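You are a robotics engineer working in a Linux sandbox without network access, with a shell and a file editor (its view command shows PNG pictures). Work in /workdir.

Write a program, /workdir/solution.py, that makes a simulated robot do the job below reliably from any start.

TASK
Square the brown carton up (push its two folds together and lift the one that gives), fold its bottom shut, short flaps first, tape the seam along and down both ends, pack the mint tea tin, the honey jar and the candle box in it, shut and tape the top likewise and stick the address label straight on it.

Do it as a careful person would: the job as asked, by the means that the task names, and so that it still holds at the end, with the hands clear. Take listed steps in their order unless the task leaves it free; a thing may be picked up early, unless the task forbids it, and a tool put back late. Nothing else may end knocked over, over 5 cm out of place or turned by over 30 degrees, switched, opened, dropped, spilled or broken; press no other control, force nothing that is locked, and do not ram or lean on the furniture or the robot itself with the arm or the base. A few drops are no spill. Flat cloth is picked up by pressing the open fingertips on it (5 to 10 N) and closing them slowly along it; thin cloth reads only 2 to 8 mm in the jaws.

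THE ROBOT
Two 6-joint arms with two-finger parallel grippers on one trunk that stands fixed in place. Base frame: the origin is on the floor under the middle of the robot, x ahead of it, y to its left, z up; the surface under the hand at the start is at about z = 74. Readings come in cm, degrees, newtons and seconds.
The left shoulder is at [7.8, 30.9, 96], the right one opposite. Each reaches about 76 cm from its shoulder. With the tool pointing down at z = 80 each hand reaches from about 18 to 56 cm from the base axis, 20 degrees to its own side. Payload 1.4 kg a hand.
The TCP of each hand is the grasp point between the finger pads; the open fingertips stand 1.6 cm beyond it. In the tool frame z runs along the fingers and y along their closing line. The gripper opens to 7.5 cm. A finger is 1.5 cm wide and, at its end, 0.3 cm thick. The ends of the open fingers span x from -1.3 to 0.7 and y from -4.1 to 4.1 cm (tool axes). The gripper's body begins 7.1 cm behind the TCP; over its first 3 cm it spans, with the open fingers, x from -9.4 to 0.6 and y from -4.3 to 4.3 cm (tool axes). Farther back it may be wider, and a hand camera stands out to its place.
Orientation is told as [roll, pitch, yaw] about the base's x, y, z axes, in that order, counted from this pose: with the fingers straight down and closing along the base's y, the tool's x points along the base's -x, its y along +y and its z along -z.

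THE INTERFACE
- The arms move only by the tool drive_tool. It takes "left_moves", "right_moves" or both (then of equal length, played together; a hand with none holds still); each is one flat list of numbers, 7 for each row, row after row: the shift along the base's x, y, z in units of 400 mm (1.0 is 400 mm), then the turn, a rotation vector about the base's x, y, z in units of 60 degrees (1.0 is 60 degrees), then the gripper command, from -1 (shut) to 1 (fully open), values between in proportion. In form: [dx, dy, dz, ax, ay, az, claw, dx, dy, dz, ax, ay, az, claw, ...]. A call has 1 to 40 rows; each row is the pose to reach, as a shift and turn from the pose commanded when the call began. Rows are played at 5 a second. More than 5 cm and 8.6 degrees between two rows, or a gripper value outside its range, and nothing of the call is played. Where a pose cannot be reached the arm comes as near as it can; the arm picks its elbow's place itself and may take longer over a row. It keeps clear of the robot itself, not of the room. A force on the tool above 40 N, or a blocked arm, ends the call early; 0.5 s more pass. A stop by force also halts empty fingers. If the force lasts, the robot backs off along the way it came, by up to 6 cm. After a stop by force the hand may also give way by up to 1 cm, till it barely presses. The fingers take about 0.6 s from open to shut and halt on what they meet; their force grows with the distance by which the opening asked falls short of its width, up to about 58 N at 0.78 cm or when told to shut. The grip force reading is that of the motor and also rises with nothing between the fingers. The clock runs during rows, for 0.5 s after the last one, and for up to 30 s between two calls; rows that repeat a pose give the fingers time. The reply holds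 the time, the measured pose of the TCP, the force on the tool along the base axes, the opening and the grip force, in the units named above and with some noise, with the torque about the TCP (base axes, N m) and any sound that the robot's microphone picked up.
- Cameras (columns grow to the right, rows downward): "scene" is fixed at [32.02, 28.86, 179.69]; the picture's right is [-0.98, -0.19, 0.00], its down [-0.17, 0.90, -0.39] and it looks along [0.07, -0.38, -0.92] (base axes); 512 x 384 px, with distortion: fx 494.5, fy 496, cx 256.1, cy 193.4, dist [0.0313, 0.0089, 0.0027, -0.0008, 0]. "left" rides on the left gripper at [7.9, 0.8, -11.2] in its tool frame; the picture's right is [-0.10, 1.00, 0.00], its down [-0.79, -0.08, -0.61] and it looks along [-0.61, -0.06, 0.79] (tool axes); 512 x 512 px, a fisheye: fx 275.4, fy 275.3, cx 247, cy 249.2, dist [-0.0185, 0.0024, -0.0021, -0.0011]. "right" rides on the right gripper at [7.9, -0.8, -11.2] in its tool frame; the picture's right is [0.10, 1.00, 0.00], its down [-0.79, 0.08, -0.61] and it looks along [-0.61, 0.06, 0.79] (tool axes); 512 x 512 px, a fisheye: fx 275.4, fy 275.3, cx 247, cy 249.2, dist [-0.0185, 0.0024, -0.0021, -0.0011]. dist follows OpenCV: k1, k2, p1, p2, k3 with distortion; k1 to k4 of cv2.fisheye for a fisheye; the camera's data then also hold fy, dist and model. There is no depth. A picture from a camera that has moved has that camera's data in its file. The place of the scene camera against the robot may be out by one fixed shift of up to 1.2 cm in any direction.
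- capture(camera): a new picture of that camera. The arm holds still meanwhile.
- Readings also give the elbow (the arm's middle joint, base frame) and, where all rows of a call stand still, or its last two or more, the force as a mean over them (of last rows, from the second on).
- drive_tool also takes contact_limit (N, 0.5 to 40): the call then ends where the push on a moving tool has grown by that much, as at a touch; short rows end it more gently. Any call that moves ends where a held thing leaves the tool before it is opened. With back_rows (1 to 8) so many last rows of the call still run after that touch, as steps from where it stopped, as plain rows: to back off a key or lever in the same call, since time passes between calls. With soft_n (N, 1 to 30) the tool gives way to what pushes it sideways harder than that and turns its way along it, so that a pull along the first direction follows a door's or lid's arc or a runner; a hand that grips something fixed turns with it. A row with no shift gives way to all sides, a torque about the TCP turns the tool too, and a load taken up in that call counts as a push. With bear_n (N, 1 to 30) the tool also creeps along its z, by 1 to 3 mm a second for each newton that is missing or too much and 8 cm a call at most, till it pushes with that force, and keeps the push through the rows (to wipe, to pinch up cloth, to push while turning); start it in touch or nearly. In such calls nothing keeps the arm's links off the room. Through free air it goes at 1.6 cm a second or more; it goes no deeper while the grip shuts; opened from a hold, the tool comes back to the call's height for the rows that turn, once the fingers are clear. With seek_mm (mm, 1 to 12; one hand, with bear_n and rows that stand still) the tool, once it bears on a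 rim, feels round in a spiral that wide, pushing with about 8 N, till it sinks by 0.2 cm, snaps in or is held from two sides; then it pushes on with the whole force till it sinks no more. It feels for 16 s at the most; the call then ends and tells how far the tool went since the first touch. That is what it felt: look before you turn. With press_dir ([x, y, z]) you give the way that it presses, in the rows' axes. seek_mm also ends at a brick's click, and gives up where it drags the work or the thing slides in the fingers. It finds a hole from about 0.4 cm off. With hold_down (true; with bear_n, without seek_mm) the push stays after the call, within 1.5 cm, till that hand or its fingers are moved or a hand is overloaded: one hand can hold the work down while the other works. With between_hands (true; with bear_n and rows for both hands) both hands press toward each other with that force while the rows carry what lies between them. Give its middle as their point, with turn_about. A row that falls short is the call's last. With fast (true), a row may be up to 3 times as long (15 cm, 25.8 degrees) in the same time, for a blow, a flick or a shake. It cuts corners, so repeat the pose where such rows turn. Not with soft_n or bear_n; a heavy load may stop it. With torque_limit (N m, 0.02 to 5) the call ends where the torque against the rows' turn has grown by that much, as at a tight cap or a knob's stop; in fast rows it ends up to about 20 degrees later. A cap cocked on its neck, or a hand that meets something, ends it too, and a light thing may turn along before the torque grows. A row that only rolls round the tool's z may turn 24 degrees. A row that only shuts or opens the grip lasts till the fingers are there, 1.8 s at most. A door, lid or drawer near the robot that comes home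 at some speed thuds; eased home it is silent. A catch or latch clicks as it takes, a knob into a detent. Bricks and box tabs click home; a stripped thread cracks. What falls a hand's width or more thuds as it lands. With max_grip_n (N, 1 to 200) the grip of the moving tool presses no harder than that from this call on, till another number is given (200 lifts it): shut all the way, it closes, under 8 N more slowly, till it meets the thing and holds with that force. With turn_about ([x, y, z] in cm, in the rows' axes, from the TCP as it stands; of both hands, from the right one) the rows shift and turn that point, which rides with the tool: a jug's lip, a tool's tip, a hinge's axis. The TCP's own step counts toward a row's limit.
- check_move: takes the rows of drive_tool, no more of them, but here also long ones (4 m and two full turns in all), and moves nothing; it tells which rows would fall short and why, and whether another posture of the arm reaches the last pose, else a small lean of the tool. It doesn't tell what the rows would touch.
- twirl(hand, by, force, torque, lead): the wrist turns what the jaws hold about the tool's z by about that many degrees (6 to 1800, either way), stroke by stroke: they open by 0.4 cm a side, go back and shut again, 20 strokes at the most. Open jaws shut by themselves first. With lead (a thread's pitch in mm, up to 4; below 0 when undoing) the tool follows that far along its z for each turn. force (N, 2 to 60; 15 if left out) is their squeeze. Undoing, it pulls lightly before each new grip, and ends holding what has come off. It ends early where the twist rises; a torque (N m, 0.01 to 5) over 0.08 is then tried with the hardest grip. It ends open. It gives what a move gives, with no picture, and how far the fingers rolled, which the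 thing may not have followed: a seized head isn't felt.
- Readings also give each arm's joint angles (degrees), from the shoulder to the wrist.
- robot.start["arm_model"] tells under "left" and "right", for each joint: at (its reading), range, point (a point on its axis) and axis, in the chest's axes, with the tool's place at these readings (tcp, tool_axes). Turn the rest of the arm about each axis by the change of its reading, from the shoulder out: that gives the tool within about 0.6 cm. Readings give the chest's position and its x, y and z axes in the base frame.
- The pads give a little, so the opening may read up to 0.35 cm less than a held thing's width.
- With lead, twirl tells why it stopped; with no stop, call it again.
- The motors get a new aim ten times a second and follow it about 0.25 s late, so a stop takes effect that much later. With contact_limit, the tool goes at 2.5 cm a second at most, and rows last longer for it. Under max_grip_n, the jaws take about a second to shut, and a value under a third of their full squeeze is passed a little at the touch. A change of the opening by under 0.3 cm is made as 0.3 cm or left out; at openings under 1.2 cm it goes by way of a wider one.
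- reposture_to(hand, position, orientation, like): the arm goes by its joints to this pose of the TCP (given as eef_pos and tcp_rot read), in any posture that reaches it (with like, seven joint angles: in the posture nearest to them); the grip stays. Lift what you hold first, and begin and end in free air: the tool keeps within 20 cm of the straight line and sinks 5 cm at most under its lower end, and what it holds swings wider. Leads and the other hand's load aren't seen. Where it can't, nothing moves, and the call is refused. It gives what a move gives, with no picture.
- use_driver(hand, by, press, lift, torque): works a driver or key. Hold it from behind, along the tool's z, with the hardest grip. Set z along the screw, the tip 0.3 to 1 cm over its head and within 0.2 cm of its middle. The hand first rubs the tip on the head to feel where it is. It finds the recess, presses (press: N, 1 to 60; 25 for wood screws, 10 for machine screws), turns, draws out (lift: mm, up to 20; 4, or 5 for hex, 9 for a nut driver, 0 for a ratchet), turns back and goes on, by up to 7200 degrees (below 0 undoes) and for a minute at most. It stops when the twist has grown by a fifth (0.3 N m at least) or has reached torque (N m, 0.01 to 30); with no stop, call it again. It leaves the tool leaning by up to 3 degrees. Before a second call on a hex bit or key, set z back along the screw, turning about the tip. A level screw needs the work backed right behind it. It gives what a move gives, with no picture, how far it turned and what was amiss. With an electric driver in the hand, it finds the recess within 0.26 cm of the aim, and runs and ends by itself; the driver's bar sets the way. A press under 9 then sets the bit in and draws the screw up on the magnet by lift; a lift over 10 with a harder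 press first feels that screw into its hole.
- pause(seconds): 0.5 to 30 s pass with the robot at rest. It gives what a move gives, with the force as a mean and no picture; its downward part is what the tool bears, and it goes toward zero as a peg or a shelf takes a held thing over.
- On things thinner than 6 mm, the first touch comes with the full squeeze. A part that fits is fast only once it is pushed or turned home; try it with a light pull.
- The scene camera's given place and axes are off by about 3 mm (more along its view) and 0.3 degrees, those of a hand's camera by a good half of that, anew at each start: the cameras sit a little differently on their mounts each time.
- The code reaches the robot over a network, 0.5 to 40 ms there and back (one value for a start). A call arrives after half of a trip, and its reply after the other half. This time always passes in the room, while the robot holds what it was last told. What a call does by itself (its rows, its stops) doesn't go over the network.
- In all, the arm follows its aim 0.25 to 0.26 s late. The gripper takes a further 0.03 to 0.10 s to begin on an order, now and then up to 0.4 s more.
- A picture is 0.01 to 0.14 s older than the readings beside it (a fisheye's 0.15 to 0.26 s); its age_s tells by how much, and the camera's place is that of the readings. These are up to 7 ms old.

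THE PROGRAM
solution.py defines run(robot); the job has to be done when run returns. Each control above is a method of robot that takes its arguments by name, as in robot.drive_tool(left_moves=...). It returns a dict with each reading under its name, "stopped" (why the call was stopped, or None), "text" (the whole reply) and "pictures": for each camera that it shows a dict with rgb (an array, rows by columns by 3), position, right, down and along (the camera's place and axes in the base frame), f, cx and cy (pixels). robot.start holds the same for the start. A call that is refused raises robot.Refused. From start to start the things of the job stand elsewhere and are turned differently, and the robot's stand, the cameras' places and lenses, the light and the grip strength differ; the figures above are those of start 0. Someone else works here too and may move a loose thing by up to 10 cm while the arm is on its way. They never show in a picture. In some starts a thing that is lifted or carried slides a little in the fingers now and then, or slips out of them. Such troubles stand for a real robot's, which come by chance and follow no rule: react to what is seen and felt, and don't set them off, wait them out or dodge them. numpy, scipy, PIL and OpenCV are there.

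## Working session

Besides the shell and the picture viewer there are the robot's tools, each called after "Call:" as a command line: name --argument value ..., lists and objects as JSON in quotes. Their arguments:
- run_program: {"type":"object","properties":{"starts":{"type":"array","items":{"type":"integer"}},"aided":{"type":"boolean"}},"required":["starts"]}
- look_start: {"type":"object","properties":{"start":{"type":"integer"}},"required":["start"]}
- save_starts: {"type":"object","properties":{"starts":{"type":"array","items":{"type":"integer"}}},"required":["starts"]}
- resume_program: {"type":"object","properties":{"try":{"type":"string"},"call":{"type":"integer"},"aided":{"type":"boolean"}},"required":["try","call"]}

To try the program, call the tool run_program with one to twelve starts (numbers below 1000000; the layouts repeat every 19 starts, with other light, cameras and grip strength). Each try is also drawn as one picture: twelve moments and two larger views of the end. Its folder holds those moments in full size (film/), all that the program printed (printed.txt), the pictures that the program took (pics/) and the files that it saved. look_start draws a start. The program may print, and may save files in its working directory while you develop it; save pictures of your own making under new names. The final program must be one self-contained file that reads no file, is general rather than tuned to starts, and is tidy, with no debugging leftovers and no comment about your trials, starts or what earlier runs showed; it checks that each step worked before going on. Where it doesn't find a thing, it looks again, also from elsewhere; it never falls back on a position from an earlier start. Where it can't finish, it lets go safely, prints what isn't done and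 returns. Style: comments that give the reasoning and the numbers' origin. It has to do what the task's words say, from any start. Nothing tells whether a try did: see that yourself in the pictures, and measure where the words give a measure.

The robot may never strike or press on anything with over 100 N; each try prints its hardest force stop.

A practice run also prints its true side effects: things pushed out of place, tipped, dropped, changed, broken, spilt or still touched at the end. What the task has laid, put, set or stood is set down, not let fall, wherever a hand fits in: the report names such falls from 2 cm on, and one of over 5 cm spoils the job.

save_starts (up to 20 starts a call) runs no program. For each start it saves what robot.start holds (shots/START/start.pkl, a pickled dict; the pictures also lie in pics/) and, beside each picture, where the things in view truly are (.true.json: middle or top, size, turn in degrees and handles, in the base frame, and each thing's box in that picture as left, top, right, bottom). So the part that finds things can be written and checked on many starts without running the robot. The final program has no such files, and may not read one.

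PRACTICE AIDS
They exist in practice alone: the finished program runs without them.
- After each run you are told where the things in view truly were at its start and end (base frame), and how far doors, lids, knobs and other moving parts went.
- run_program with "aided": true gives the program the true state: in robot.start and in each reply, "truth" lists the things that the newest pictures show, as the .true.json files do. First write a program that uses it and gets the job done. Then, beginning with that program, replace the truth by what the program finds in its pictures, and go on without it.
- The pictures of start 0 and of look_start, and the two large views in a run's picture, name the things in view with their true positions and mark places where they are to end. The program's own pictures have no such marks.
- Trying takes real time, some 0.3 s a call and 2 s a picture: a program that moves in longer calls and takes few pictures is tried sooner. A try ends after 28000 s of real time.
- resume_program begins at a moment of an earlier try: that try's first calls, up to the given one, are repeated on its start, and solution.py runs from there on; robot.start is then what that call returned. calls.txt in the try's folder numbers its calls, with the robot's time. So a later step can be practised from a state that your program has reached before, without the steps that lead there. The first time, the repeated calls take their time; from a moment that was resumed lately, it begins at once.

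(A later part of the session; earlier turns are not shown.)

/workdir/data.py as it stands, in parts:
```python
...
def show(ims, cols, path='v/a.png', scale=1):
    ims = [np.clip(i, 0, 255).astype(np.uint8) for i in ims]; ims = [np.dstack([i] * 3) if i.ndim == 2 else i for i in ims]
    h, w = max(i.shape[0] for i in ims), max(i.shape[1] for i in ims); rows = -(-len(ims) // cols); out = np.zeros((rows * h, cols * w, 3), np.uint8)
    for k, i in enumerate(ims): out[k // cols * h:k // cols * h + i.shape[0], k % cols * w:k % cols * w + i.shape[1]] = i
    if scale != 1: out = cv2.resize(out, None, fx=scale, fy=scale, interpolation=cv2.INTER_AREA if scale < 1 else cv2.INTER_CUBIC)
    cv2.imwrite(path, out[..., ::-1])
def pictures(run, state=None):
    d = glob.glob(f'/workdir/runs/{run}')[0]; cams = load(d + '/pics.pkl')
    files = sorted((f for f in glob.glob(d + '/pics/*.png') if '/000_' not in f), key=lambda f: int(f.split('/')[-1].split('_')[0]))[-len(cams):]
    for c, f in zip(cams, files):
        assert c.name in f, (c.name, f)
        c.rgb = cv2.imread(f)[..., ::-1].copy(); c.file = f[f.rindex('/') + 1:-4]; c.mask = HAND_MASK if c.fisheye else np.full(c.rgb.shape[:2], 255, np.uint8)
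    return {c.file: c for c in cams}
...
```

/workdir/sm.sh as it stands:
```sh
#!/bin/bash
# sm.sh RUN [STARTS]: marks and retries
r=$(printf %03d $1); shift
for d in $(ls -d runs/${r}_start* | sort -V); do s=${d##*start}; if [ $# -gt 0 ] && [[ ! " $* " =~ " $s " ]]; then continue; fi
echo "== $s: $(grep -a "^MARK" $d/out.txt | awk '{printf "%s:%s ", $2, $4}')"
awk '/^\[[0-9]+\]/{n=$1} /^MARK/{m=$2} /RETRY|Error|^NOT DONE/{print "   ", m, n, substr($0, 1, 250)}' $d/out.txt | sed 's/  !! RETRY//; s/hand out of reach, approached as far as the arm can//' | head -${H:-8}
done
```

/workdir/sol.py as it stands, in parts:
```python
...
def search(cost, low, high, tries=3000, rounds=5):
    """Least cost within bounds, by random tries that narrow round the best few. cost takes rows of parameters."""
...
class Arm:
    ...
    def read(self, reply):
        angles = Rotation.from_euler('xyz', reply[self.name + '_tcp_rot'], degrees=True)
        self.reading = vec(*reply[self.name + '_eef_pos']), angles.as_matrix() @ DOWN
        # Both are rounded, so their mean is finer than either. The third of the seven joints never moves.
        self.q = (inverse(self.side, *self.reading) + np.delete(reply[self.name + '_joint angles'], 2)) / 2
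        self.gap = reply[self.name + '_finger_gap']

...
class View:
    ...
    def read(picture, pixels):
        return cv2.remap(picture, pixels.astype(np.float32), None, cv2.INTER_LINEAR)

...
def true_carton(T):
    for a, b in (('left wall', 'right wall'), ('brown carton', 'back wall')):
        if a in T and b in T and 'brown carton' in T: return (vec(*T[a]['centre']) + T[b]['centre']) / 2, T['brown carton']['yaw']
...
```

Call:
run_program --starts '[0,1,2,3,4,6,7,9]' --aided true

```text
start 0: the program ran to its end; ended at 1133 s after 1177 calls; force stops 0; side effects: none; picture: runs/109_start0/film.png
truly, at the start (base frame, cm): brown carton middle [40.9, -18.6, 74.2], turned -93.0 degrees; mint tea tin middle [34.6, 16.5, 78.0], turned -92.0 degrees; brown carton inside top [36.7, -18.4, 81.8], turned -93.0 degrees; honey jar middle [34.4, 9.1, 77.8], turned -92.0 degrees; candle box middle [34.1, 1.7, 77.1], turned -2.0 degrees; address label middle [53.9, 17.1, 81.5], turned -107.0 degrees; brown carton back bottom flap middle [31.4, -33.1, 75.1], turned to 0.0 degrees (shut 90.0, open 0.0); brown carton front bottom flap middle [32.3, -18.1, 74.2], turned to 0.0 degrees (shut 90.0, open 0.0); brown carton left bottom flap middle [32.9, -14.7, 74.8], turned to 0.0 degrees (shut 90.0, open 0.0); brown carton back wall middle [40.0, -33.6, 75.1], turned to 178.0 degrees (shut 90.0, open 0.0); brown carton left wall middle [41.1, -15.1, 74.8], turned to 2.0 degrees (shut 90.0, open 0.0); brown carton back top flap middle [48.7, -34.1, 75.1], turned to 0.0 degrees (shut 90.0, open 0.0); brown carton front top flap middle [49.5, -19.1, 74.2], turned to 0.0 degrees (shut 90.0, open 0.0); brown carton left top flap middle [49.3,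 -15.6, 74.8], turned to 0.0 degrees (shut 90.0, open 0.0); red tape gun middle [44.3, -52.2, 76.9], turned -7.0 degrees; gift tray middle [34.4, 9.1, 74.7], turned -92.0 degrees
truly, at the end (base frame, cm): brown carton middle [34.3, -21.6, 86.4], turned -66.0 degrees; mint tea tin middle [34.6, 16.5, 78.0], turned -92.0 degrees; brown carton inside top [41.3, -18.5, 90.6], turned -66.0 degrees; honey jar middle [34.4, 9.1, 77.8], turned -92.0 degrees; candle box middle [34.1, 1.7, 77.1], turned -2.0 degrees; address label middle [53.9, 17.1, 81.5], turned -107.0 degrees; brown carton right bottom flap middle [44.5, -25.5, 90.6], turned to 93.8 degrees (shut 90.0, open 0.0); brown carton front bottom flap middle [37.7, -20.1, 91.2], turned to 90.4 degrees (shut 90.0, open 0.0); brown carton right wall middle [45.9, -29.0, 86.4], turned to 87.6 degrees (shut 90.0, open 0.0); brown carton back bottom flap middle [45.1, -17.5, 91.2], turned to 90.4 degrees (shut 90.0, open 0.0); brown carton right top flap middle [45.9, -29.0, 78.2], turned to 0.8 degrees (shut 90.0, open 0.0); brown carton front top flap middle [34.3, -21.5, 77.8], turned to 1.5 degrees (shut 90.0, open 0.0); brown carton left bottom flap middle [38.3, -12.1, 90.6], turned to 92.9 degrees (shut 90.0, open 0.0); red tape gun middle [44.0, -64.6, 76.9], turned 15.0 degrees; brown carton back wall middle [48.6, -16.0, 86.4], turned to 92.4 degrees (shut 90.0, open 0.0); brown carton left wall middle [36.9, -8.5, 86.4], turned to 87.6 degrees (shut 90.0, open 0.0)
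truly, parts that move: brown carton back bottom flap turns from 90 (shut) to 0 (open) degrees: 0 at the start, -51 to 90.4 on the way, 90.4 at the end; brown carton front bottom flap turns from 90 (shut) to 0 (open) degrees: 0 at the start, -55.3 to 90.4 on the way, 90.4 at the end; brown carton left bottom flap turns from 90 (shut) to 0 (open) degrees: 0 at the start, 0 to 153.5 on the way, 92.9 at the end; brown carton back wall turns from 90 (shut) to 0 (open) degrees: 178 at the start, 45 to 178 on the way, 92.4 at the end; brown carton left wall turns from 90 (shut) to 0 (open) degrees: 2 at the start, 2 to 135 on the way, 87.6 at the end; brown carton back top flap turns from 90 (shut) to 0 (open) degrees: 0 at the start, -1 to 3.4 on the way, -1 at the end; brown carton front top flap turns from 90 (shut) to 0 (open) degrees: 0 at the start, -4.3 to 3.4 on the way, 1.5 at the end; brown carton left top flap turns from 90 (shut) to 0 (open) degrees: 0 at the start, -2.2 to 0 on the way, -1.1 at the end
EXC
wall 1465 cpu 59

start 1: the program ran to its end; ended at 1022 s after 988 calls; force stops 0; side effects: none; picture: runs/109_start1/film.png
truly, at the start (base frame, cm): mint tea tin middle [26.2, 20.3, 78.0], turned -75.0 degrees; brown carton inside top [29.2, -16.3, 81.8], turned -116.0 degrees; honey jar middle [28.1, 13.2, 77.8], turned -75.0 degrees; candle box middle [30.0, 6.0, 77.1], turned 15.0 degrees; address label middle [45.9, 7.9, 81.5], turned -99.0 degrees; brown carton back top flap middle [34.1, -35.4, 75.1], turned to 0.0 degrees (shut 90.0, open 0.0); brown carton front top flap middle [40.7, -22.0, 74.2], turned to 0.0 degrees (shut 90.0, open 0.0); brown carton back wall middle [26.3, -31.6, 75.1], turned to 178.0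 degrees (shut 90.0, open 0.0); brown carton left top flap middle [42.0, -18.7, 74.8], turned to 0.0 degrees (shut 90.0, open 0.0); brown carton left wall middle [34.6, -15.0, 74.8], turned to 2.0 degrees (shut 90.0, open 0.0); gift tray middle [28.1, 13.2, 74.7], turned -75.0 degrees; brown carton back bottom flap middle [18.6, -27.7, 75.1], turned to 0.0 degrees (shut 90.0, open 0.0); brown carton front bottom flap middle [25.3, -14.3, 74.2], turned to 0.0 degrees (shut 90.0, open 0.0); brown carton left bottom flap middle [27.2, -11.3, 74.8], turned to 0.0 degrees (shut 90.0, open 0.0); label feeder middle [48.5, 7.6, 77.7], turned -99.0 degrees; leaflet middle [67.0, -26.2, 87.3], turned -100.0 degrees
truly, at the end (base frame, cm): brown carton middle [36.5, -25.5, 86.4], turned -56.0 degrees; mint tea tin middle [26.2, 20.3, 78.0], turned -75.0 degrees; brown carton inside top [42.9, -21.2, 90.6], turned -56.0 degrees; honey jar middle [28.1, 13.2, 77.8], turned -75.0 degrees; candle box middle [30.0, 6.0, 77.1], turned 15.0 degrees; address label middle [45.9, 7.9, 81.5], turned -99.0 degrees; brown carton front bottom flap middle [39.7, -23.4, 91.2], turned to 90.5 degrees (shut 90.0, open 0.0); brown carton right bottom flap middle [47.3, -27.4, 90.2], turned to 99.4 degrees (shut 90.0, open 0.0); brown carton right wall middle [49.3, -30.6, 86.4], turned to 88.1 degrees (shut 90.0, open 0.0); brown carton back bottom flap middle [46.3, -19.4, 91.2], turned to 90.2 degrees (shut 90.0, open 0.0); brown carton left bottom flap middle [38.7, -15.4, 90.5], turned to 94.2 degrees (shut 90.0, open 0.0); brown carton front top flap middle [36.6, -25.5, 77.8], turned to 0.7 degrees (shut 90.0, open 0.0); red tape gun middle [34.1, -62.9, 76.9], turned 6.0 degrees;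 brown carton right top flap middle [49.3, -30.6, 78.2], turned to 0.7 degrees (shut 90.0, open 0.0); brown carton left wall middle [36.7, -12.2, 86.4], turned to 88.1 degrees (shut 90.0, open 0.0); brown carton back wall middle [49.5, -17.2, 86.4], turned to 91.9 degrees (shut 90.0, open 0.0)
truly, parts that move: brown carton back top flap turns from 90 (shut) to 0 (open) degrees: 0 at the start, -0.8 to 1.9 on the way, -0.5 at the end; brown carton front top flap turns from 90 (shut) to 0 (open) degrees: 0 at the start, -1.7 to 2.7 on the way, 0.7 at the end; brown carton back wall turns from 90 (shut) to 0 (open) degrees: 178 at the start, 45 to 178 on the way, 91.9 at the end; brown carton left top flap turns from 90 (shut) to 0 (open) degrees: 0 at the start, -1.4 to 1.4 on the way, -1.2 at the end; brown carton left wall turns from 90 (shut) to 0 (open) degrees: 2 at the start, 2 to 135 on the way, 88.1 at the end; brown carton back bottom flap turns from 90 (shut) to 0 (open) degrees: 0 at the start, -49.2 to 90.2 on the way, 90.2 at the end; brown carton front bottom flap turns from 90 (shut) to 0 (open) degrees: 0 at the start, -55 to 90.5 on the way, 90.5 at the end; brown carton left bottom flap turns from 90 (shut) to 0 (open) degrees: 0 at the start, 0 to 155.1 on the way, 94.2 at the end
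EXC
wall 1302 cpu 59

start 2: the program ran to its end; ended at 825 s after 798 calls; force stops 0; side effects: none; picture: runs/109_start2/film.png
truly, at the start (base frame, cm): brown carton middle [33.2, -12.8, 74.2], turned -94.0 degrees; mint tea tin middle [28.1, 5.7, 78.0], turned 95.0 degrees; brown carton inside top [29.0, -12.5, 81.8], turned -94.0 degrees; honey jar middle [27.5, 13.1, 77.8], turned 95.0 degrees; candle box middle [26.8, 20.5, 77.1], turned -175.0 degrees; address label middle [42.4, 10.8, 81.5], turned -73.0 degrees; brown carton left wall middle [33.5, -9.3, 74.8], turned to 2.0 degrees (shut 90.0, open 0.0); gift tray middle [27.5, 13.1, 74.7], turned 95.0 degrees; brown carton left bottom flap middle [25.3, -8.7, 74.8], turned to 0.0 degrees (shut 90.0, open 0.0); brown carton front bottom flap middle [24.6, -12.2, 74.2], turned to 0.0 degrees (shut 90.0, open 0.0); label feeder middle [44.9, 11.6, 77.7], turned -73.0 degrees; brown carton left top flap middle [41.7, -9.9, 74.8], turned to 0.0 degrees (shut 90.0, open 0.0); brown carton front top flap middle [41.8, -13.4, 74.2], turned to 0.0 degrees (shut 90.0, open 0.0); brown carton back wall middle [32.1, -27.8, 75.1], turned to 178.0 degrees (shut 90.0, open 0.0); brown carton back bottom flap middle [23.5, -27.1, 75.1], turned to 0.0 degrees (shut 90.0, open 0.0); brown carton back top flap middle [40.7, -28.4, 75.1], turned to 0.0 degrees (shut 90.0, open 0.0)
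truly, at the end (base frame, cm): brown carton middle [33.6, -27.2, 86.4], turned -48.0 degrees; mint tea tin middle [28.1, 5.7, 78.0], turned 95.0 degrees; brown carton inside top [39.3, -22.1, 90.6], turned -48.0 degrees; honey jar middle [27.5, 13.1, 77.8], turned 95.0 degrees; candle box middle [26.8, 20.5, 77.1], turned -175.0 degrees; address label middle [42.4, 10.8, 81.5], turned -73.0 degrees; brown carton front bottom flap middle [36.4, -24.7, 91.2], turned to 90.4 degrees (shut 90.0, open 0.0); brown carton right bottom flap middle [44.6, -27.7, 90.6], turned to 93.8 degrees (shut 90.0, open 0.0); brown carton right wall middle [47.0, -30.6, 86.4], turned to 87.5 degrees (shut 90.0, open 0.0); brown carton left bottom flap middle [34.5, -16.9, 90.5], turned to 94.7 degrees (shut 90.0, open 0.0); brown carton back bottom flap middle [42.6, -20.0, 91.2], turned to 90.2 degrees (shut 90.0, open 0.0); brown carton front top flap middle [33.7, -27.2, 77.8], turned to 1.4 degrees (shut 90.0, open 0.0); brown carton left wall middle [32.0, -14.0, 86.4], turned to 87.5 degrees (shut 90.0, open 0.0); brown carton right top flap middle [47.0, -30.6, 78.2], turned to 0.5 degrees (shut 90.0, open 0.0); brown carton back wall middle [45.4, -17.4, 86.4], turned to 92.5 degrees (shut 90.0, open 0.0); red tape gun middle [51.2, -63.6, 77.5], turned 75.0 degrees
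truly, parts that move: brown carton left wall turns from 90 (shut) to 0 (open) degrees: 2 at the start, 2 to 135 on the way, 87.5 at the end; brown carton left bottom flap turns from 90 (shut) to 0 (open) degrees: 0 at the start, 0 to 156.5 on the way, 94.7 at the end; brown carton front bottom flap turns from 90 (shut) to 0 (open) degrees: 0 at the start, -55.6 to 90.5 on the way, 90.4 at the end; brown carton left top flap turns from 90 (shut) to 0 (open) degrees: 0 at the start, -2.4 to 3.9 on the way, -1.1 at the end; brown carton front top flap turns from 90 (shut) to 0 (open) degrees: 0 at the start, -2.6 to 5.6 on the way, 1.4 at the end; brown carton back wall turns from 90 (shut) to 0 (open) degrees: 178 at the start, 45 to 178 on the way, 92.5 at the end; brown carton back bottom flap turns from 90 (shut) to 0 (open) degrees: 0 at the start, -51.4 to 90.4 on the way, 90.2 at the end; brown carton back top flap turns from 90 (shut) to 0 (open) degrees: 0 at the start, -4.4 to 2.4 on the way, -0.8 at the end
EXC
wall 1024 cpu 50

start 3: the program ran to its end; ended at 1131 s after 1117 calls; force stops 0; side effects: none; picture: runs/109_start3/film.png
truly, at the start (base frame, cm): brown carton middle [37.5, -16.0, 74.2], turned -90.0 degrees; mint tea tin middle [31.1, 2.7, 78.0], turned 95.0 degrees; brown carton inside top [33.3, -16.0, 81.8], turned -90.0 degrees; honey jar middle [30.4, 10.1, 77.8], turned 95.0 degrees; candle box middle [29.7, 17.5, 77.1], turned -175.0 degrees; address label middle [49.4, 12.0, 81.5], turned -90.0 degrees; gift tray middle [30.4, 10.1, 74.7], turned 95.0 degrees; brown carton back wall middle [37.5, -31.0, 75.1], turned to 178.0 degrees (shut 90.0, open 0.0); brown carton back bottom flap middle [28.9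, -31.0, 75.1], turned to 0.0 degrees (shut 90.0, open 0.0); brown carton right wall middle [37.5, -34.5, 74.4], turned to 2.0 degrees (shut 90.0, open 0.0); brown carton front bottom flap middle [28.9, -16.0, 74.2], turned to 0.0 degrees (shut 90.0, open 0.0); brown carton left wall middle [37.5, -12.5, 74.8], turned to 2.0 degrees (shut 90.0, open 0.0); brown carton back top flap middle [46.2, -31.0, 75.1], turned to 0.0 degrees (shut 90.0, open 0.0); brown carton right bottom flap middle [29.3, -34.5, 74.4], turned to -0.0 degrees (shut 90.0, open 0.0); brown carton left bottom flap middle [29.3, -12.5, 74.8], turned to 0.0 degrees (shut 90.0, open 0.0); brown carton front top flap middle [46.2, -16.0, 74.2], turned to 0.0 degrees (shut 90.0, open 0.0)
truly, at the end (base frame, cm): brown carton middle [35.7, -25.9, 86.4], turned -50.0 degrees; mint tea tin middle [31.1, 2.7, 78.0], turned 95.0 degrees; brown carton inside top [41.5, -20.9, 90.6], turned -50.0 degrees; honey jar middle [30.4, 10.1, 77.8], turned 95.0 degrees; candle box middle [29.7, 17.5, 77.1], turned -175.0 degrees; address label middle [49.4, 12.0, 81.5], turned -90.0 degrees; brown carton front bottom flap middle [38.6, -23.4, 91.2], turned to 90.3 degrees (shut 90.0, open 0.0); brown carton right bottom flap middle [46.6, -26.7, 90.4], turned to 96.1 degrees (shut 90.0, open 0.0); brown carton right wall middle [49.0, -29.7, 86.4], turned to 87.4 degrees (shut 90.0, open 0.0); brown carton left bottom flap middle [36.9, -15.6, 90.6], turned to 92.7 degrees (shut 90.0, open 0.0); brown carton front top flap middle [35.8, -25.8, 77.8], turned to 1.6 degrees (shut 90.0, open 0.0); brown carton back bottom flap middle [44.9, -18.9, 91.2], turned to 90.4 degrees (shut 90.0, open 0.0); red tape gun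 middle [41.1, -59.3, 76.9], turned 15.0 degrees; brown carton right top flap middle [48.9, -29.7, 78.2], turned to 0.8 degrees (shut 90.0, open 0.0); brown carton left wall middle [34.5, -12.6, 86.4], turned to 87.4 degrees (shut 90.0, open 0.0); brown carton back wall middle [47.8, -16.5, 86.4], turned to 92.6 degrees (shut 90.0, open 0.0)
truly, parts that move: brown carton back wall turns from 90 (shut) to 0 (open) degrees: 178 at the start, 45 to 178 on the way, 92.6 at the end; brown carton back bottom flap turns from 90 (shut) to 0 (open) degrees: 0 at the start, -50.4 to 90.5 on the way, 90.4 at the end; brown carton right wall turns from 90 (shut) to 0 (open) degrees: 2 at the start, 2 to 135 on the way, 87.4 at the end; brown carton front bottom flap turns from 90 (shut) to 0 (open) degrees: 0 at the start, -55.7 to 90.4 on the way, 90.3 at the end; brown carton left wall turns from 90 (shut) to 0 (open) degrees: 2 at the start, 2 to 135 on the way, 87.4 at the end; brown carton back top flap turns from 90 (shut) to 0 (open) degrees: 0 at the start, -4.8 to 4.4 on the way, -1.4 at the end; brown carton right bottom flap turns from 90 (shut) to 0 (open) degrees: -0 at the start, -2.4 to 158.8 on the way, 96.1 at the end; brown carton left bottom flap turns from 90 (shut) to 0 (open) degrees: 0 at the start, 0 to 153.1 on the way, 92.7 at the end
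EXC
wall 1458 cpu 61

start 4: the program ran to its end; ended at 1132 s after 1102 calls; force stops 0; side effects: none; picture: runs/109_start4/film.png
truly, at the start (base frame, cm): brown carton middle [39.3, -21.0, 74.2], turned -99.0 degrees; mint tea tin middle [34.9, 15.4, 78.0], turned -81.0 degrees; brown carton inside top [35.1, -20.4, 81.8], turned -99.0 degrees; honey jar middle [36.0, 8.1, 77.8], turned -81.0 degrees; candle box middle [37.1, 0.8, 77.1], turned 9.0 degrees; address label middle [54.2, 9.6, 81.5], turned -85.0 degrees; brown carton left bottom flap middle [31.7, -16.2, 74.8], turned to 0.0 degrees (shut 90.0, open 0.0); brown carton front bottom flap middle [30.7, -19.6, 74.2], turned to 0.0 degrees (shut 90.0, open 0.0); brown carton left wall middle [39.8, -17.6, 74.8], turned to 2.0 degrees (shut 90.0, open 0.0); brown carton back bottom flap middle [28.4, -34.4, 75.1], turned to 0.0 degrees (shut 90.0, open 0.0); brown carton back wall middle [36.9, -35.8, 75.1], turned to 178.0 degrees (shut 90.0, open 0.0); brown carton left top flap middle [48.0, -18.9, 74.8], turned to 0.0 degrees (shut 90.0, open 0.0); brown carton front top flap middle [47.8, -22.4, 74.2], turned to 0.0 degrees (shut 90.0, open 0.0); brown carton back top flap middle [45.4, -37.2, 75.1], turned to 0.0 degrees (shut 90.0, open 0.0); gift tray middle [36.0, 8.1, 74.7], turned -81.0 degrees
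truly, at the end (base frame, cm): brown carton middle [48.7, -8.7, 79.0], turned -33.0 degrees; mint tea tin middle [40.1, -9.1, 78.1], turned -33.0 degrees; brown carton inside top [44.5, -15.1, 74.8], turned -33.0 degrees; honey jar middle [38.0, -14.6, 77.9], turned 163.0 degrees; candle box middle [37.1, 0.8, 77.1], turned 9.0 degrees; address label middle [54.2, 9.6, 81.5], turned -85.0 degrees; brown carton back top flap middle [39.8, -23.2, 87.2], turned to -25.7 degrees (shut 90.0, open 0.0); brown carton back wall middle [40.7, -21.8, 79.0], turned to 91.8 degrees (shut 90.0, open 0.0); red tape gun middle [42.5, -65.8, 76.9], turned 24.0 degrees; brown carton right top flap middle [55.9, -22.5, 86.6], turned to -33.4 degrees (shut 90.0, open 0.0); brown carton left top flap middle [33.4, -8.0, 86.5], turned to -35.5 degrees (shut 90.0, open 0.0); brown carton back bottom flap middle [42.8, -18.6, 74.2], turned to 90.4 degrees (shut 90.0, open 0.0); brown carton right wall middle [54.1, -21.4, 79.0], turned to 88.2 degrees (shut 90.0, open 0.0); brown carton left wall middle [35.3, -9.2, 79.0], turned to 88.2 degrees (shut 90.0, open 0.0)
truly, parts that move: brown carton left bottom flap turns from 90 (shut) to 0 (open) degrees: 0 at the start, 0 to 152.2 on the way, 90 at the end; brown carton front bottom flap turns from 90 (shut) to 0 (open) degrees: 0 at the start, -55.2 to 90.4 on the way, 90.2 at the end; brown carton left wall turns from 90 (shut) to 0 (open) degrees: 2 at the start, 2 to 135 on the way, 88.2 at the end; brown carton back bottom flap turns from 90 (shut) to 0 (open) degrees: 0 at the start, -50.5 to 90.5 on the way, 90.4 at the end; brown carton back wall turns from 90 (shut) to 0 (open) degrees: 178 at the start, 45 to 178 on the way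, 91.8 at the end; brown carton left top flap turns from 90 (shut) to 0 (open) degrees: 0 at the start, -62.9 to 0.3 on the way, -35.5 at the end; brown carton front top flap turns from 90 (shut) to 0 (open) degrees: 0 at the start, -53.4 to 3.5 on the way, -23.5 at the end; brown carton back top flap turns from 90 (shut) to 0 (open) degrees: 0 at the start, -62 to 5.7 on the way, -25.7 at the end
EXC
wall 1360 cpu 74

start 6: the program ran to its end; ended at 2018 s after 1998 calls; force stops 0; side effects: none; picture: runs/109_start6/film.png
truly, at the start (base frame, cm): mint tea tin middle [35.4, 23.8, 78.0], turned -97.0 degrees; brown carton inside top [45.4, -23.2, 81.8], turned -91.0 degrees; honey jar middle [34.5, 16.4, 77.8], turned -97.0 degrees; candle box middle [33.5, 9.1, 77.1], turned -7.0 degrees; address label middle [48.7, 3.5, 81.5], turned -83.0 degrees; brown carton left bottom flap middle [41.4, -19.6, 74.8], turned to 0.0 degrees (shut 90.0, open 0.0); brown carton front bottom flap middle [40.9, -23.1, 74.2], turned to 0.0 degrees (shut 90.0, open 0.0); brown carton left wall middle [49.6, -19.7, 74.8], turned to 2.0 degrees (shut 90.0, open 0.0); brown carton back bottom flap middle [40.7, -38.1, 75.1], turned to 0.0 degrees (shut 90.0, open 0.0); gift tray middle [34.5, 16.4, 74.7], turned -97.0 degrees; brown carton back wall middle [49.3, -38.2, 75.1], turned to 178.0 degrees (shut 90.0, open 0.0); brown carton left top flap middle [57.9, -19.9, 74.8], turned to 0.0 degrees (shut 90.0, open 0.0); brown carton front top flap middle [58.2, -23.4, 74.2], turned to 0.0 degrees (shut 90.0, open 0.0); label feeder middle [51.3, 3.8, 77.7], turned -83.0 degrees; brown carton back top flap middle [57.9, -38.4, 75.1], turned to 0.0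 degrees (shut 90.0, open 0.0); leaflet middle [76.8, -26.5, 87.3], turned -93.0 degrees
truly, at the end (base frame, cm): brown carton middle [46.9, -9.2, 79.0], turned -52.0 degrees; brown carton inside top [40.8, -13.9, 74.8], turned -52.0 degrees; candle box middle [42.7, -11.8, 76.8], turned -138.0 degrees; address label middle [48.7, 3.5, 81.5], turned -83.0 degrees; brown carton back top flap middle [37.4, -17.1, 86.1], turned to 53.2 degrees (shut 90.0, open 0.0); brown carton back wall middle [35.0, -18.9, 79.0], turned to 91.6 degrees (shut 90.0, open 0.0); brown carton right top flap middle [45.4, -20.0, 82.9], turned to 97.5 degrees (shut 90.0, open 0.0); red tape gun middle [41.1, -67.0, 76.9], turned 22.0 degrees; brown carton right wall middle [47.8, -22.9, 79.0], turned to 88.4 degrees (shut 90.0, open 0.0); gift tray middle [34.5, 16.4, 74.7], turned -97.0 degrees; brown carton front top flap middle [44.5, -11.0, 86.2], turned to 51.7 degrees (shut 90.0, open 0.0); brown carton back bottom flap middle [38.0, -16.6, 74.2], turned to 90.0 degrees (shut 90.0, open 0.0); brown carton right bottom flap middle [45.4, -19.9, 74.8], turned to 93.3 degrees (shut 90.0, open 0.0); brown carton left top flap middle [36.5, -8.2, 83.5], turned to 88.3 degrees (shut 90.0, open 0.0)
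truly, parts that move: brown carton left bottom flap turns from 90 (shut) to 0 (open) degrees: 0 at the start, 0 to 156.8 on the way, 89.7 at the end; brown carton front bottom flap turns from 90 (shut) to 0 (open) degrees: 0 at the start, -55.8 to 90.6 on the way, 90 at the end; brown carton left wall turns from 90 (shut) to 0 (open) degrees: 2 at the start, 2 to 135 on the way, 88.4 at the end; brown carton back bottom flap turns from 90 (shut) to 0 (open) degrees: 0 at the start, -50 to 90.6 on the way, 90 at the end; brown carton back wall turns from 90 (shut) to 0 (open) degrees: 178 at the start, 45 to 178 on the way, 91.6 at the end; brown carton left top flap turns from 90 (shut) to 0 (open) degrees: 0 at the start, -75.3 to 106.3 on the way, 88.3 at the end; brown carton front top flap turns from 90 (shut) to 0 (open) degrees: 0 at the start, -60.7 to 89 on the way, 51.7 at the end; brown carton back top flap turns from 90 (shut) to 0 (open) degrees: 0 at the start, -61.9 to 90.6 on the way, 53.2 at the end
EXC
wall 2551 cpu 114

start 7: the program ran to its end; ended at 1023 s after 983 calls; force stops 0; side effects: none; picture: runs/109_start7/film.png
truly, at the start (base frame, cm): brown carton middle [29.7, -19.0, 74.2], turned -93.0 degrees; mint tea tin middle [31.7, 10.4, 78.0], turned 114.0 degrees; brown carton inside top [25.5, -18.7, 81.8], turned -93.0 degrees; honey jar middle [28.8, 17.1, 77.8], turned 114.0 degrees; candle box middle [25.8, 23.9, 77.1], turned -156.0 degrees; address label middle [44.7, 3.8, 81.5], turned -92.0 degrees; gift tray middle [28.8, 17.1, 74.7], turned 114.0 degrees; brown carton left wall middle [29.9, -15.5, 74.8], turned to 2.0 degrees (shut 90.0, open 0.0); brown carton left bottom flap middle [21.7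, -15.0, 74.8], turned to 0.0 degrees (shut 90.0, open 0.0); brown carton left top flap middle [38.2, -15.9, 74.8], turned to 0.0 degrees (shut 90.0, open 0.0); label feeder middle [47.2, 3.7, 77.7], turned -92.0 degrees; brown carton front bottom flap middle [21.1, -18.5, 74.2], turned to 0.0 degrees (shut 90.0, open 0.0); brown carton front top flap middle [38.4, -19.5, 74.2], turned to 0.0 degrees (shut 90.0, open 0.0); brown carton back wall middle [28.9, -33.9, 75.1], turned to 178.0 degrees (shut 90.0, open 0.0); brown carton back bottom flap middle [20.3, -33.4, 75.1], turned to 0.0 degrees (shut 90.0, open 0.0); brown carton back top flap middle [37.5, -34.4, 75.1], turned to 0.0 degrees (shut 90.0, open 0.0)
truly, at the end (base frame, cm): brown carton middle [34.8, -28.3, 86.4], turned -50.0 degrees; mint tea tin middle [31.7, 10.4, 78.0], turned 114.0 degrees; brown carton inside top [40.7, -23.3, 90.6], turned -50.0 degrees; honey jar middle [28.8, 17.1, 77.8], turned 114.0 degrees; candle box middle [25.8, 23.9, 77.1], turned -156.0 degrees; address label middle [44.7, 3.8, 81.5], turned -92.0 degrees; brown carton front bottom flap middle [37.7, -25.8, 91.2], turned to 90.4 degrees (shut 90.0, open 0.0); brown carton right bottom flap middle [45.7, -29.1, 90.2], turned to 99.1 degrees (shut 90.0, open 0.0); brown carton right wall middle [48.1, -32.0, 86.4], turned to 87.8 degrees (shut 90.0, open 0.0); brown carton left bottom flap middle [36.0, -18.0, 90.6], turned to 93.9 degrees (shut 90.0, open 0.0); brown carton back bottom flap middle [44.0, -21.2, 91.2], turned to 90.2 degrees (shut 90.0, open 0.0); brown carton front top flap middle [34.9, -28.2, 77.8], turned to 1.9 degrees (shut 90.0, open 0.0); brown carton left wall middle [33.6, -15.0, 86.4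], turned to 87.8 degrees (shut 90.0, open 0.0); brown carton right top flap middle [48.1, -32.0, 78.2], turned to 0.0 degrees (shut 90.0, open 0.0); brown carton back wall middle [46.9, -18.7, 86.4], turned to 92.2 degrees (shut 90.0, open 0.0); brown carton left top flap middle [33.6, -14.9, 78.2], turned to -1.2 degrees (shut 90.0, open 0.0)
truly, parts that move: brown carton left wall turns from 90 (shut) to 0 (open) degrees: 2 at the start, 2 to 135 on the way, 87.8 at the end; brown carton left bottom flap turns from 90 (shut) to 0 (open) degrees: 0 at the start, 0 to 155.5 on the way, 93.9 at the end; brown carton left top flap turns from 90 (shut) to 0 (open) degrees: 0 at the start, -1.4 to 1.7 on the way, -1.2 at the end; brown carton front bottom flap turns from 90 (shut) to 0 (open) degrees: 0 at the start, -51.3 to 90.5 on the way, 90.4 at the end; brown carton front top flap turns from 90 (shut) to 0 (open) degrees: 0 at the start, 0 to 4.6 on the way, 1.9 at the end; brown carton back wall turns from 90 (shut) to 0 (open) degrees: 178 at the start, 45 to 178 on the way, 92.2 at the end; brown carton back bottom flap turns from 90 (shut) to 0 (open) degrees: 0 at the start, -52.2 to 90.7 on the way, 90.2 at the end; brown carton back top flap turns from 90 (shut) to 0 (open) degrees: 0 at the start, -2.7 to 2.3 on the way, -0.9 at the end
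EXC
wall 1284 cpu 54

start 9: the program ran to its end; ended at 989 s after 982 calls; force stops 0; side effects: none; picture: runs/109_start9/film.png
truly, at the start (base frame, cm): brown carton middle [34.6, -24.7, 74.2], turned -117.0 degrees; mint tea tin middle [27.6, 5.9, 78.0], turned 96.0 degrees; brown carton inside top [30.9, -22.8, 81.8], turned -117.0 degrees; honey jar middle [26.8, 13.2, 77.8], turned 96.0 degrees; candle box middle [26.0, 20.6, 77.1], turned -174.0 degrees; address label middle [44.8, 10.1, 81.5], turned -92.0 degrees; brown carton left wall middle [36.2, -21.6, 74.8], turned to 2.0 degrees (shut 90.0, open 0.0); brown carton left bottom flap middle [28.9, -17.8, 74.8], turned to 0.0 degrees (shut 90.0, open 0.0); brown carton front bottom flap middle [26.9, -20.7, 74.2], turned to 0.0 degrees (shut 90.0, open 0.0); brown carton left top flap middle [43.5, -25.3, 74.8], turned to 0.0 degrees (shut 90.0, open 0.0); brown carton front top flap middle [42.3, -28.6, 74.2], turned to 0.0 degrees (shut 90.0, open 0.0); brown carton back wall middle [27.8, -38.0, 75.1], turned to 178.0 degrees (shut 90.0, open 0.0); brown carton back bottom flap middle [20.1, -34.1, 75.1], turned to 0.0 degrees (shut 90.0, open 0.0); brown carton back top flap middle [35.4, -42.0, 75.1], turned to 0.0 degrees (shut 90.0, open 0.0); leaflet middle [62.2, -22.2, 87.3], turned -92.0 degrees; gift tray middle [26.8, 13.2, 74.7], turned 96.0 degrees
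truly, at the end (base frame, cm): brown carton middle [32.4, -30.1, 86.4], turned -49.0 degrees; mint tea tin middle [27.6, 5.9, 78.0], turned 96.0 degrees; brown carton inside top [38.3, -25.1, 90.6], turned -49.0 degrees; honey jar middle [26.8, 13.2, 77.8], turned 96.0 degrees; candle box middle [26.0, 20.6, 77.1], turned -174.0 degrees; address label middle [44.8, 10.1, 81.5], turned -92.0 degrees; brown carton front bottom flap middle [35.3, -27.6, 91.2], turned to 90.4 degrees (shut 90.0, open 0.0); brown carton right bottom flap middle [43.4, -30.8, 90.4], turned to 96.4 degrees (shut 90.0, open 0.0); brown carton right wall middle [45.8, -33.8, 86.4], turned to 87.5 degrees (shut 90.0, open 0.0); brown carton back bottom flap middle [41.6, -23.0, 91.2], turned to 90.3 degrees (shut 90.0, open 0.0); brown carton left bottom flap middle [33.5, -19.8, 90.4], turned to 95.7 degrees (shut 90.0, open 0.0); brown carton front top flap middle [32.5, -30.0, 77.8], turned to 0.9 degrees (shut 90.0, open 0.0); brown carton left wall middle [31.2, -16.8, 86.4], turned to 87.5 degrees (shut 90.0, open 0.0); brown carton back wall middle [44.5, -20.5, 86.4], turned to 92.5 degrees (shut 90.0, open 0.0); red tape gun middle [34.1, -64.9, 76.9], turned 20.0 degrees; brown carton left top flap middle [31.1, -16.7, 78.2], turned to -1.1 degrees (shut 90.0, open 0.0)
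truly, parts that move: brown carton left wall turns from 90 (shut) to 0 (open) degrees: 2 at the start, 2 to 135 on the way, 87.5 at the end; brown carton left bottom flap turns from 90 (shut) to 0 (open) degrees: 0 at the start, 0 to 157.9 on the way, 95.7 at the end; brown carton front bottom flap turns from 90 (shut) to 0 (open) degrees: 0 at the start, -58.9 to 90.5 on the way, 90.4 at the end; brown carton left top flap turns from 90 (shut) to 0 (open) degrees: 0 at the start, -2.4 to 0.8 on the way, -1.1 at the end; brown carton front top flap turns from 90 (shut) to 0 (open) degrees: 0 at the start, -3.1 to 4.7 on the way, 0.9 at the end; brown carton back wall turns from 90 (shut) to 0 (open) degrees: 178 at the start, 45 to 178 on the way, 92.5 at the end; brown carton back bottom flap turns from 90 (shut) to 0 (open) degrees: 0 at the start, -36.3 to 90.5 on the way, 90.3 at the end; brown carton back top flap turns from 90 (shut) to 0 (open) degrees: 0 at the start, -4.2 to 6 on the way, -1.4 at the end
EXC
wall 1207 cpu 53
```

```bash
cd /workdir; ./sm.sh 109 | sed "s/\['tape_seam', /[/; s/survey.*bottom/bottom/" | cut -c1-200; grep -a "TAPE [LRs]" runs/109_start{1,7}/out.txt | cut -d: -f2 | head -21
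```

```text
== 0: bottom:504 
    bottom [621]  right hand would fall short: row 2, 3, 4 (row 2: the arm would meet the other arm; short by 1.2 cm and 2.0 degrees; no clear posture reaches the last pose from here; it does with the
    bottom [759]  right hand would fall short: row 3, 4, 5 (row 3: the arm would meet the other arm; short by 0.8 cm and 2.0 degrees; no clear posture reaches the last pose from here; it does with the
    bottom [893]  right hand would fall short: row 2, 3, 4, 5 (row 2: the arm would meet the other arm; short by 0.3 cm and 1.0 degrees; no clear posture reaches the last pose from here; it does with 
    bottom [1031]  right hand would fall short: row 2, 3, 4, 5 (row 2: the arm would meet the other arm; short by 0.3 cm and 1.0 degrees; no clear posture reaches the last pose from here; it does with
    bottom [1169]  right hand would fall short: row 2, 3, 4, 5 (row 2: the arm would meet the other arm; short by 0.5 cm and 1.0 degrees; no clear posture reaches the last pose from here; it does with
== 1: bottom:490 
    bottom [618]  right : row 4 (row 4: the arm would meet the other arm; short by 0.6 cm and 0.0 degrees) ['leave', 'go', 'move', 'follow', 'play', 'drive', 'drive']
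    bottom [725]  the tape gun does not roll along the carton ['roll_onto', 'roll']
    bottom [808]  the tape gun does not roll along the carton ['roll_onto', 'roll']
    bottom [893]  the tape gun does not roll along the carton ['roll_onto', 'roll']
    bottom [980]  the tape gun does not roll along the carton ['roll_onto', 'roll']
== 2: bottom:498 
    bottom [667]  the carton's right end is not taped ['check_tape']
    bottom [717]  the right arm cannot reach [ 57. -40. 111.] ['travel']
    bottom [768]  stopped in row 9 (right hand): the held thing left the tool; the commanded pose is now the measured one ['travel', 'play', 'drive', 'drive']
    bottom [781]  the right arm cannot reach [ 49. -57.  84.] ['take_gun', 'pick_up', 'approach', 'bring', 'travel']
    bottom [794]  the right arm cannot reach [ 49. -57.  84.] ['take_gun', 'pick_up', 'approach', 'bring', 'travel']
== 3: bottom:484 
    bottom [641]  the carton's seam is not taped ['check_tape']
    bottom [821]  the carton's seam is not taped ['check_tape']
    bottom [987]  the carton's seam is not taped ['check_tape']
    bottom [1035]  the right arm cannot reach [ 58. -40. 111.] ['travel']
    bottom [1099]  the right arm cannot reach [ 58. -40. 111.] ['travel']
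== 4: bottom:496 tape:799 over:873 spread:970 tin:1010 jar:1054 
    bottom [619]  right hand would fall short: row 2 (row 2: the arm would meet the other arm; short by 0.7 cm and 1.0 degrees; no clear posture reaches the last pose from here; it does with the tool 
    over [903]  the right hand is held up ['open_top', 'spread_flaps', 'bend_until', 'push_flaps', 'follow']
    jar [1052]  the left hand cannot set the candle box into the carton ['pack', 'pick_up', 'approach', 'hover', 'grip', 'plan_packing']
    jar [1063]  the left hand cannot set the candle box into the carton ['pack', 'pick_up', 'approach', 'hover', 'grip', 'plan_packing']
    jar [1074]  the left hand cannot set the candle box into the carton ['pack', 'pick_up', 'approach', 'hover', 'grip', 'plan_packing']
    jar [1085]  the left hand cannot set the candle box into the carton ['pack', 'pick_up', 'approach', 'hover', 'grip', 'plan_packing']
    jar [1096]  the left hand cannot set the candle box into the carton ['pack', 'pick_up', 'approach', 'hover', 'grip', 'plan_packing']
== 6: bottom:544 tape:893 over:969 spread:1071 tin:1111 jar:1149 candles:1191 top:1641 
    aside [188]  the carton does not open ['open_carton']
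    bottom [707]  the carton's right end is not taped ['check_tape']
    candles [1426]  the long flaps do not stay as they are bent ['fold_top', 'fold_shut']
    top [1680]  the right arm cannot reach [ 58. -34. 106.] ['travel']
    top [1755]  the right arm cannot reach [ 58. -35. 108.] ['leave', 'go', 'move', 'follow']
    top [1824]  the right arm cannot reach [ 58. -35. 108.] ['leave', 'go', 'move', 'follow']
    top [1899]  the right arm cannot reach [ 58. -35. 108.] ['leave', 'go', 'move', 'follow']
    top [1974]  the right arm cannot reach [ 58. -35. 109.] ['leave', 'go', 'move', 'follow']
== 7: bottom:534 
    survey [141]  stopped in row 4 (right hand): the held thing left the tool; the commanded pose is now the measured one ['<lambda>', 'lay_gun_aside', 'set_down', 'travel', 'play', 'drive', 'drive']
    bottom [701]  the carton's right end is not taped ['check_tape']
    bottom [879]  the carton's right end is not taped ['check_tape']
    bottom [933]  the right arm cannot reach [ 57. -42. 111.] ['travel']
    bottom [966]  the right arm cannot reach [ 38. -74.  84.] ['take_gun', 'pick_up', 'approach', 'bring', 'travel']
    bottom [979]  the right arm cannot reach [ 38. -74.  84.] ['take_gun', 'pick_up', 'approach', 'bring', 'travel']
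== 9: bottom:492 
    bottom [655]  the carton's right end is not taped ['check_tape']
    bottom [829]  the carton's right end is not taped ['check_tape']
    bottom [864]  the right arm cannot reach [ 54. -42. 115.] ['travel']
    bottom [913]  the right arm cannot reach [ 54. -42. 115.] ['travel']
    bottom [962]  the right arm cannot reach [ 54. -42. 115.] ['travel']
  TAPE L 55 53 55 54 52 51 21 0 0 0 0 0 0 0 0 0 [1. 0. 0.]
  TAPE R 0 0 6 12 11 9 10 10 10 11 12 13 15 16 12 4 [0. 1. 0.]
  TAPE L 54 53 54 53 54 53 53 54 53 49 19 1 0 0 0 0 [1. 0. 0.]
  TAPE R 2 2 5 7 8 8 8 8 10 12 12 12 11 8 6 4 [0. 1. 0.]
```

```bash
cd /workdir && cat > q1.py <<'E'
from data import *
ims=[]
for s in (2,3,6,7,9,4):
    d=f'109_start{s}'; P=list(pictures(d).values()); L=open(f'runs/{d}/out.txt').read().split('\n')
    i=next(i for i,l in enumerate(L) if 'TAPE' in l); n=int(re.findall(r'^\[(\d+)\]','\n'.join(L[:i]),re.M)[-1])
    c=next(c for c in P if c.n>n and c.name=='right'); im=c.rgb.copy(); t=true_carton(c.truth)
    ims.append(im[20:300,100:400]); print(s,*[l for l in L[i:i+5] if re.search('TAPE [LRs]',l)],sep='\n')
show(ims,3,scale=1.5)
E
python3 q1.py; cat st.py
```

```text
2
  TAPE L 55 54 55 55 54 54 54 54 53 40 25 20 15 11 7 5 [1. 0. 1.]
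  TAPE R 31 4 11 12 10 8 8 10 12 14 15 14 10 7 3 2 [0.  1.  0.1]
3
  TAPE L 54 53 54 52 53 53 53 54 54 52 27 2 0 0 0 0 [1. 0. 0.]
  TAPE R 17 20 26 30 30 29 28 26 22 18 11 7 3 0 0 0 [0. 1. 0.]
  TAPE seam 54 53 54 53 54 54 55 54 54 55 55 56 55 54 27 1 2 1 2 2 4 [0.7 1.  0. ]
6
  TAPE L 52 53 53 53 53 51 51 52 52 48 14 0 0 0 0 0 [1. 0. 0.]
  TAPE R 6 15 30 35 34 33 31 32 32 32 31 28 22 13 6 2 [0. 1. 0.]
7
  TAPE L 55 53 55 54 52 51 21 0 0 0 0 0 0 0 0 0 [1. 0. 0.]
  TAPE R 0 0 6 12 11 9 10 10 10 11 12 13 15 16 12 4 [0. 1. 0.]
9
  TAPE L 54 54 53 55 55 55 53 53 53 31 2 0 1 0 0 0 [1.  0.  0.2]
  TAPE R 0 0 2 3 2 4 4 4 4 5 7 7 7 6 5 3 [0. 1. 0.]
4
  TAPE L 55 53 53 54 51 56 51 55 53 54 31 5 2 1 0 0 [1. 0. 0.]
  TAPE R 40 36 37 36 34 35 34 34 34 33 29 17 5 0 0 0 [0.  0.9 0.1]
  TAPE seam 53 54 54 55 54 57 57 54 53 54 58 56 54 56 55 54 48 47 48 49 47 [0.8 1.  0.5]
"""stroke summaries: st.py RUN [starts] [-v]"""
import sys,glob,re
r=int(sys.argv[1]); S=[a for a in sys.argv[2:] if a.isdigit()]
for d in sorted(glob.glob(f'runs/{r:03d}_start*'),key=lambda d:int(d.split('start')[1])):
    s=d.split('start')[1]
    if S and s not in S: continue
    row=[]
    def flush():
        if row:
            lat=[t[1]-i[1] for i,t,p,h in row if t]; v=[t[1] for i,t,p,h in row if t and p>0] or [0]
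            P=[t for i,t,p,h in row if t and p>0]
            R=[t[2] for t in P if t[0]>12.0]; T=[t[0] for t in P if 6<t[2]<6.6 and abs(t[0])<11.5]; L=[t[2] for t in P if -13<t[0]<-12.2]
            f=lambda a:'%.1f..%.1f'%(min(a),max(a)) if a else '-'
            print(s,head,'n',len(row),'T-is',' '.join('%.1f'%x for x in lat[::6]+lat[-1:]),'| v',f(v),'R',f(R),'T',f(T),'L',f(L),'rips',sum('rip' in x[3] for x in row),'snap@',[k-len(row) for k,x in enumerate(row) if 'snap' in x[3]]); row.clear()
    for l in open(d+'/out.txt'):
        if 'SIGHT' in l: flush(); head='err '+' '.join('%.1f'%float(x) for x in l.split(']')[-1].split()) if ']' in l else l.strip()
        m=re.match(r'<\d+> .* F (\S+) \S+ \| is (\S+) (\S+) (\S+) .*\| T (\?|\S+ \S+ \S+) ?(.*)',l)
        if m: row.append(([float(x) for x in m.groups()[1:4]],None if m[5]=='?' else [float(x) for x in m[5].split()],float(m[1]),m[6]))
        if 'TAPE' in l: flush(); print('   ',l.strip()[:130])
    flush()
```

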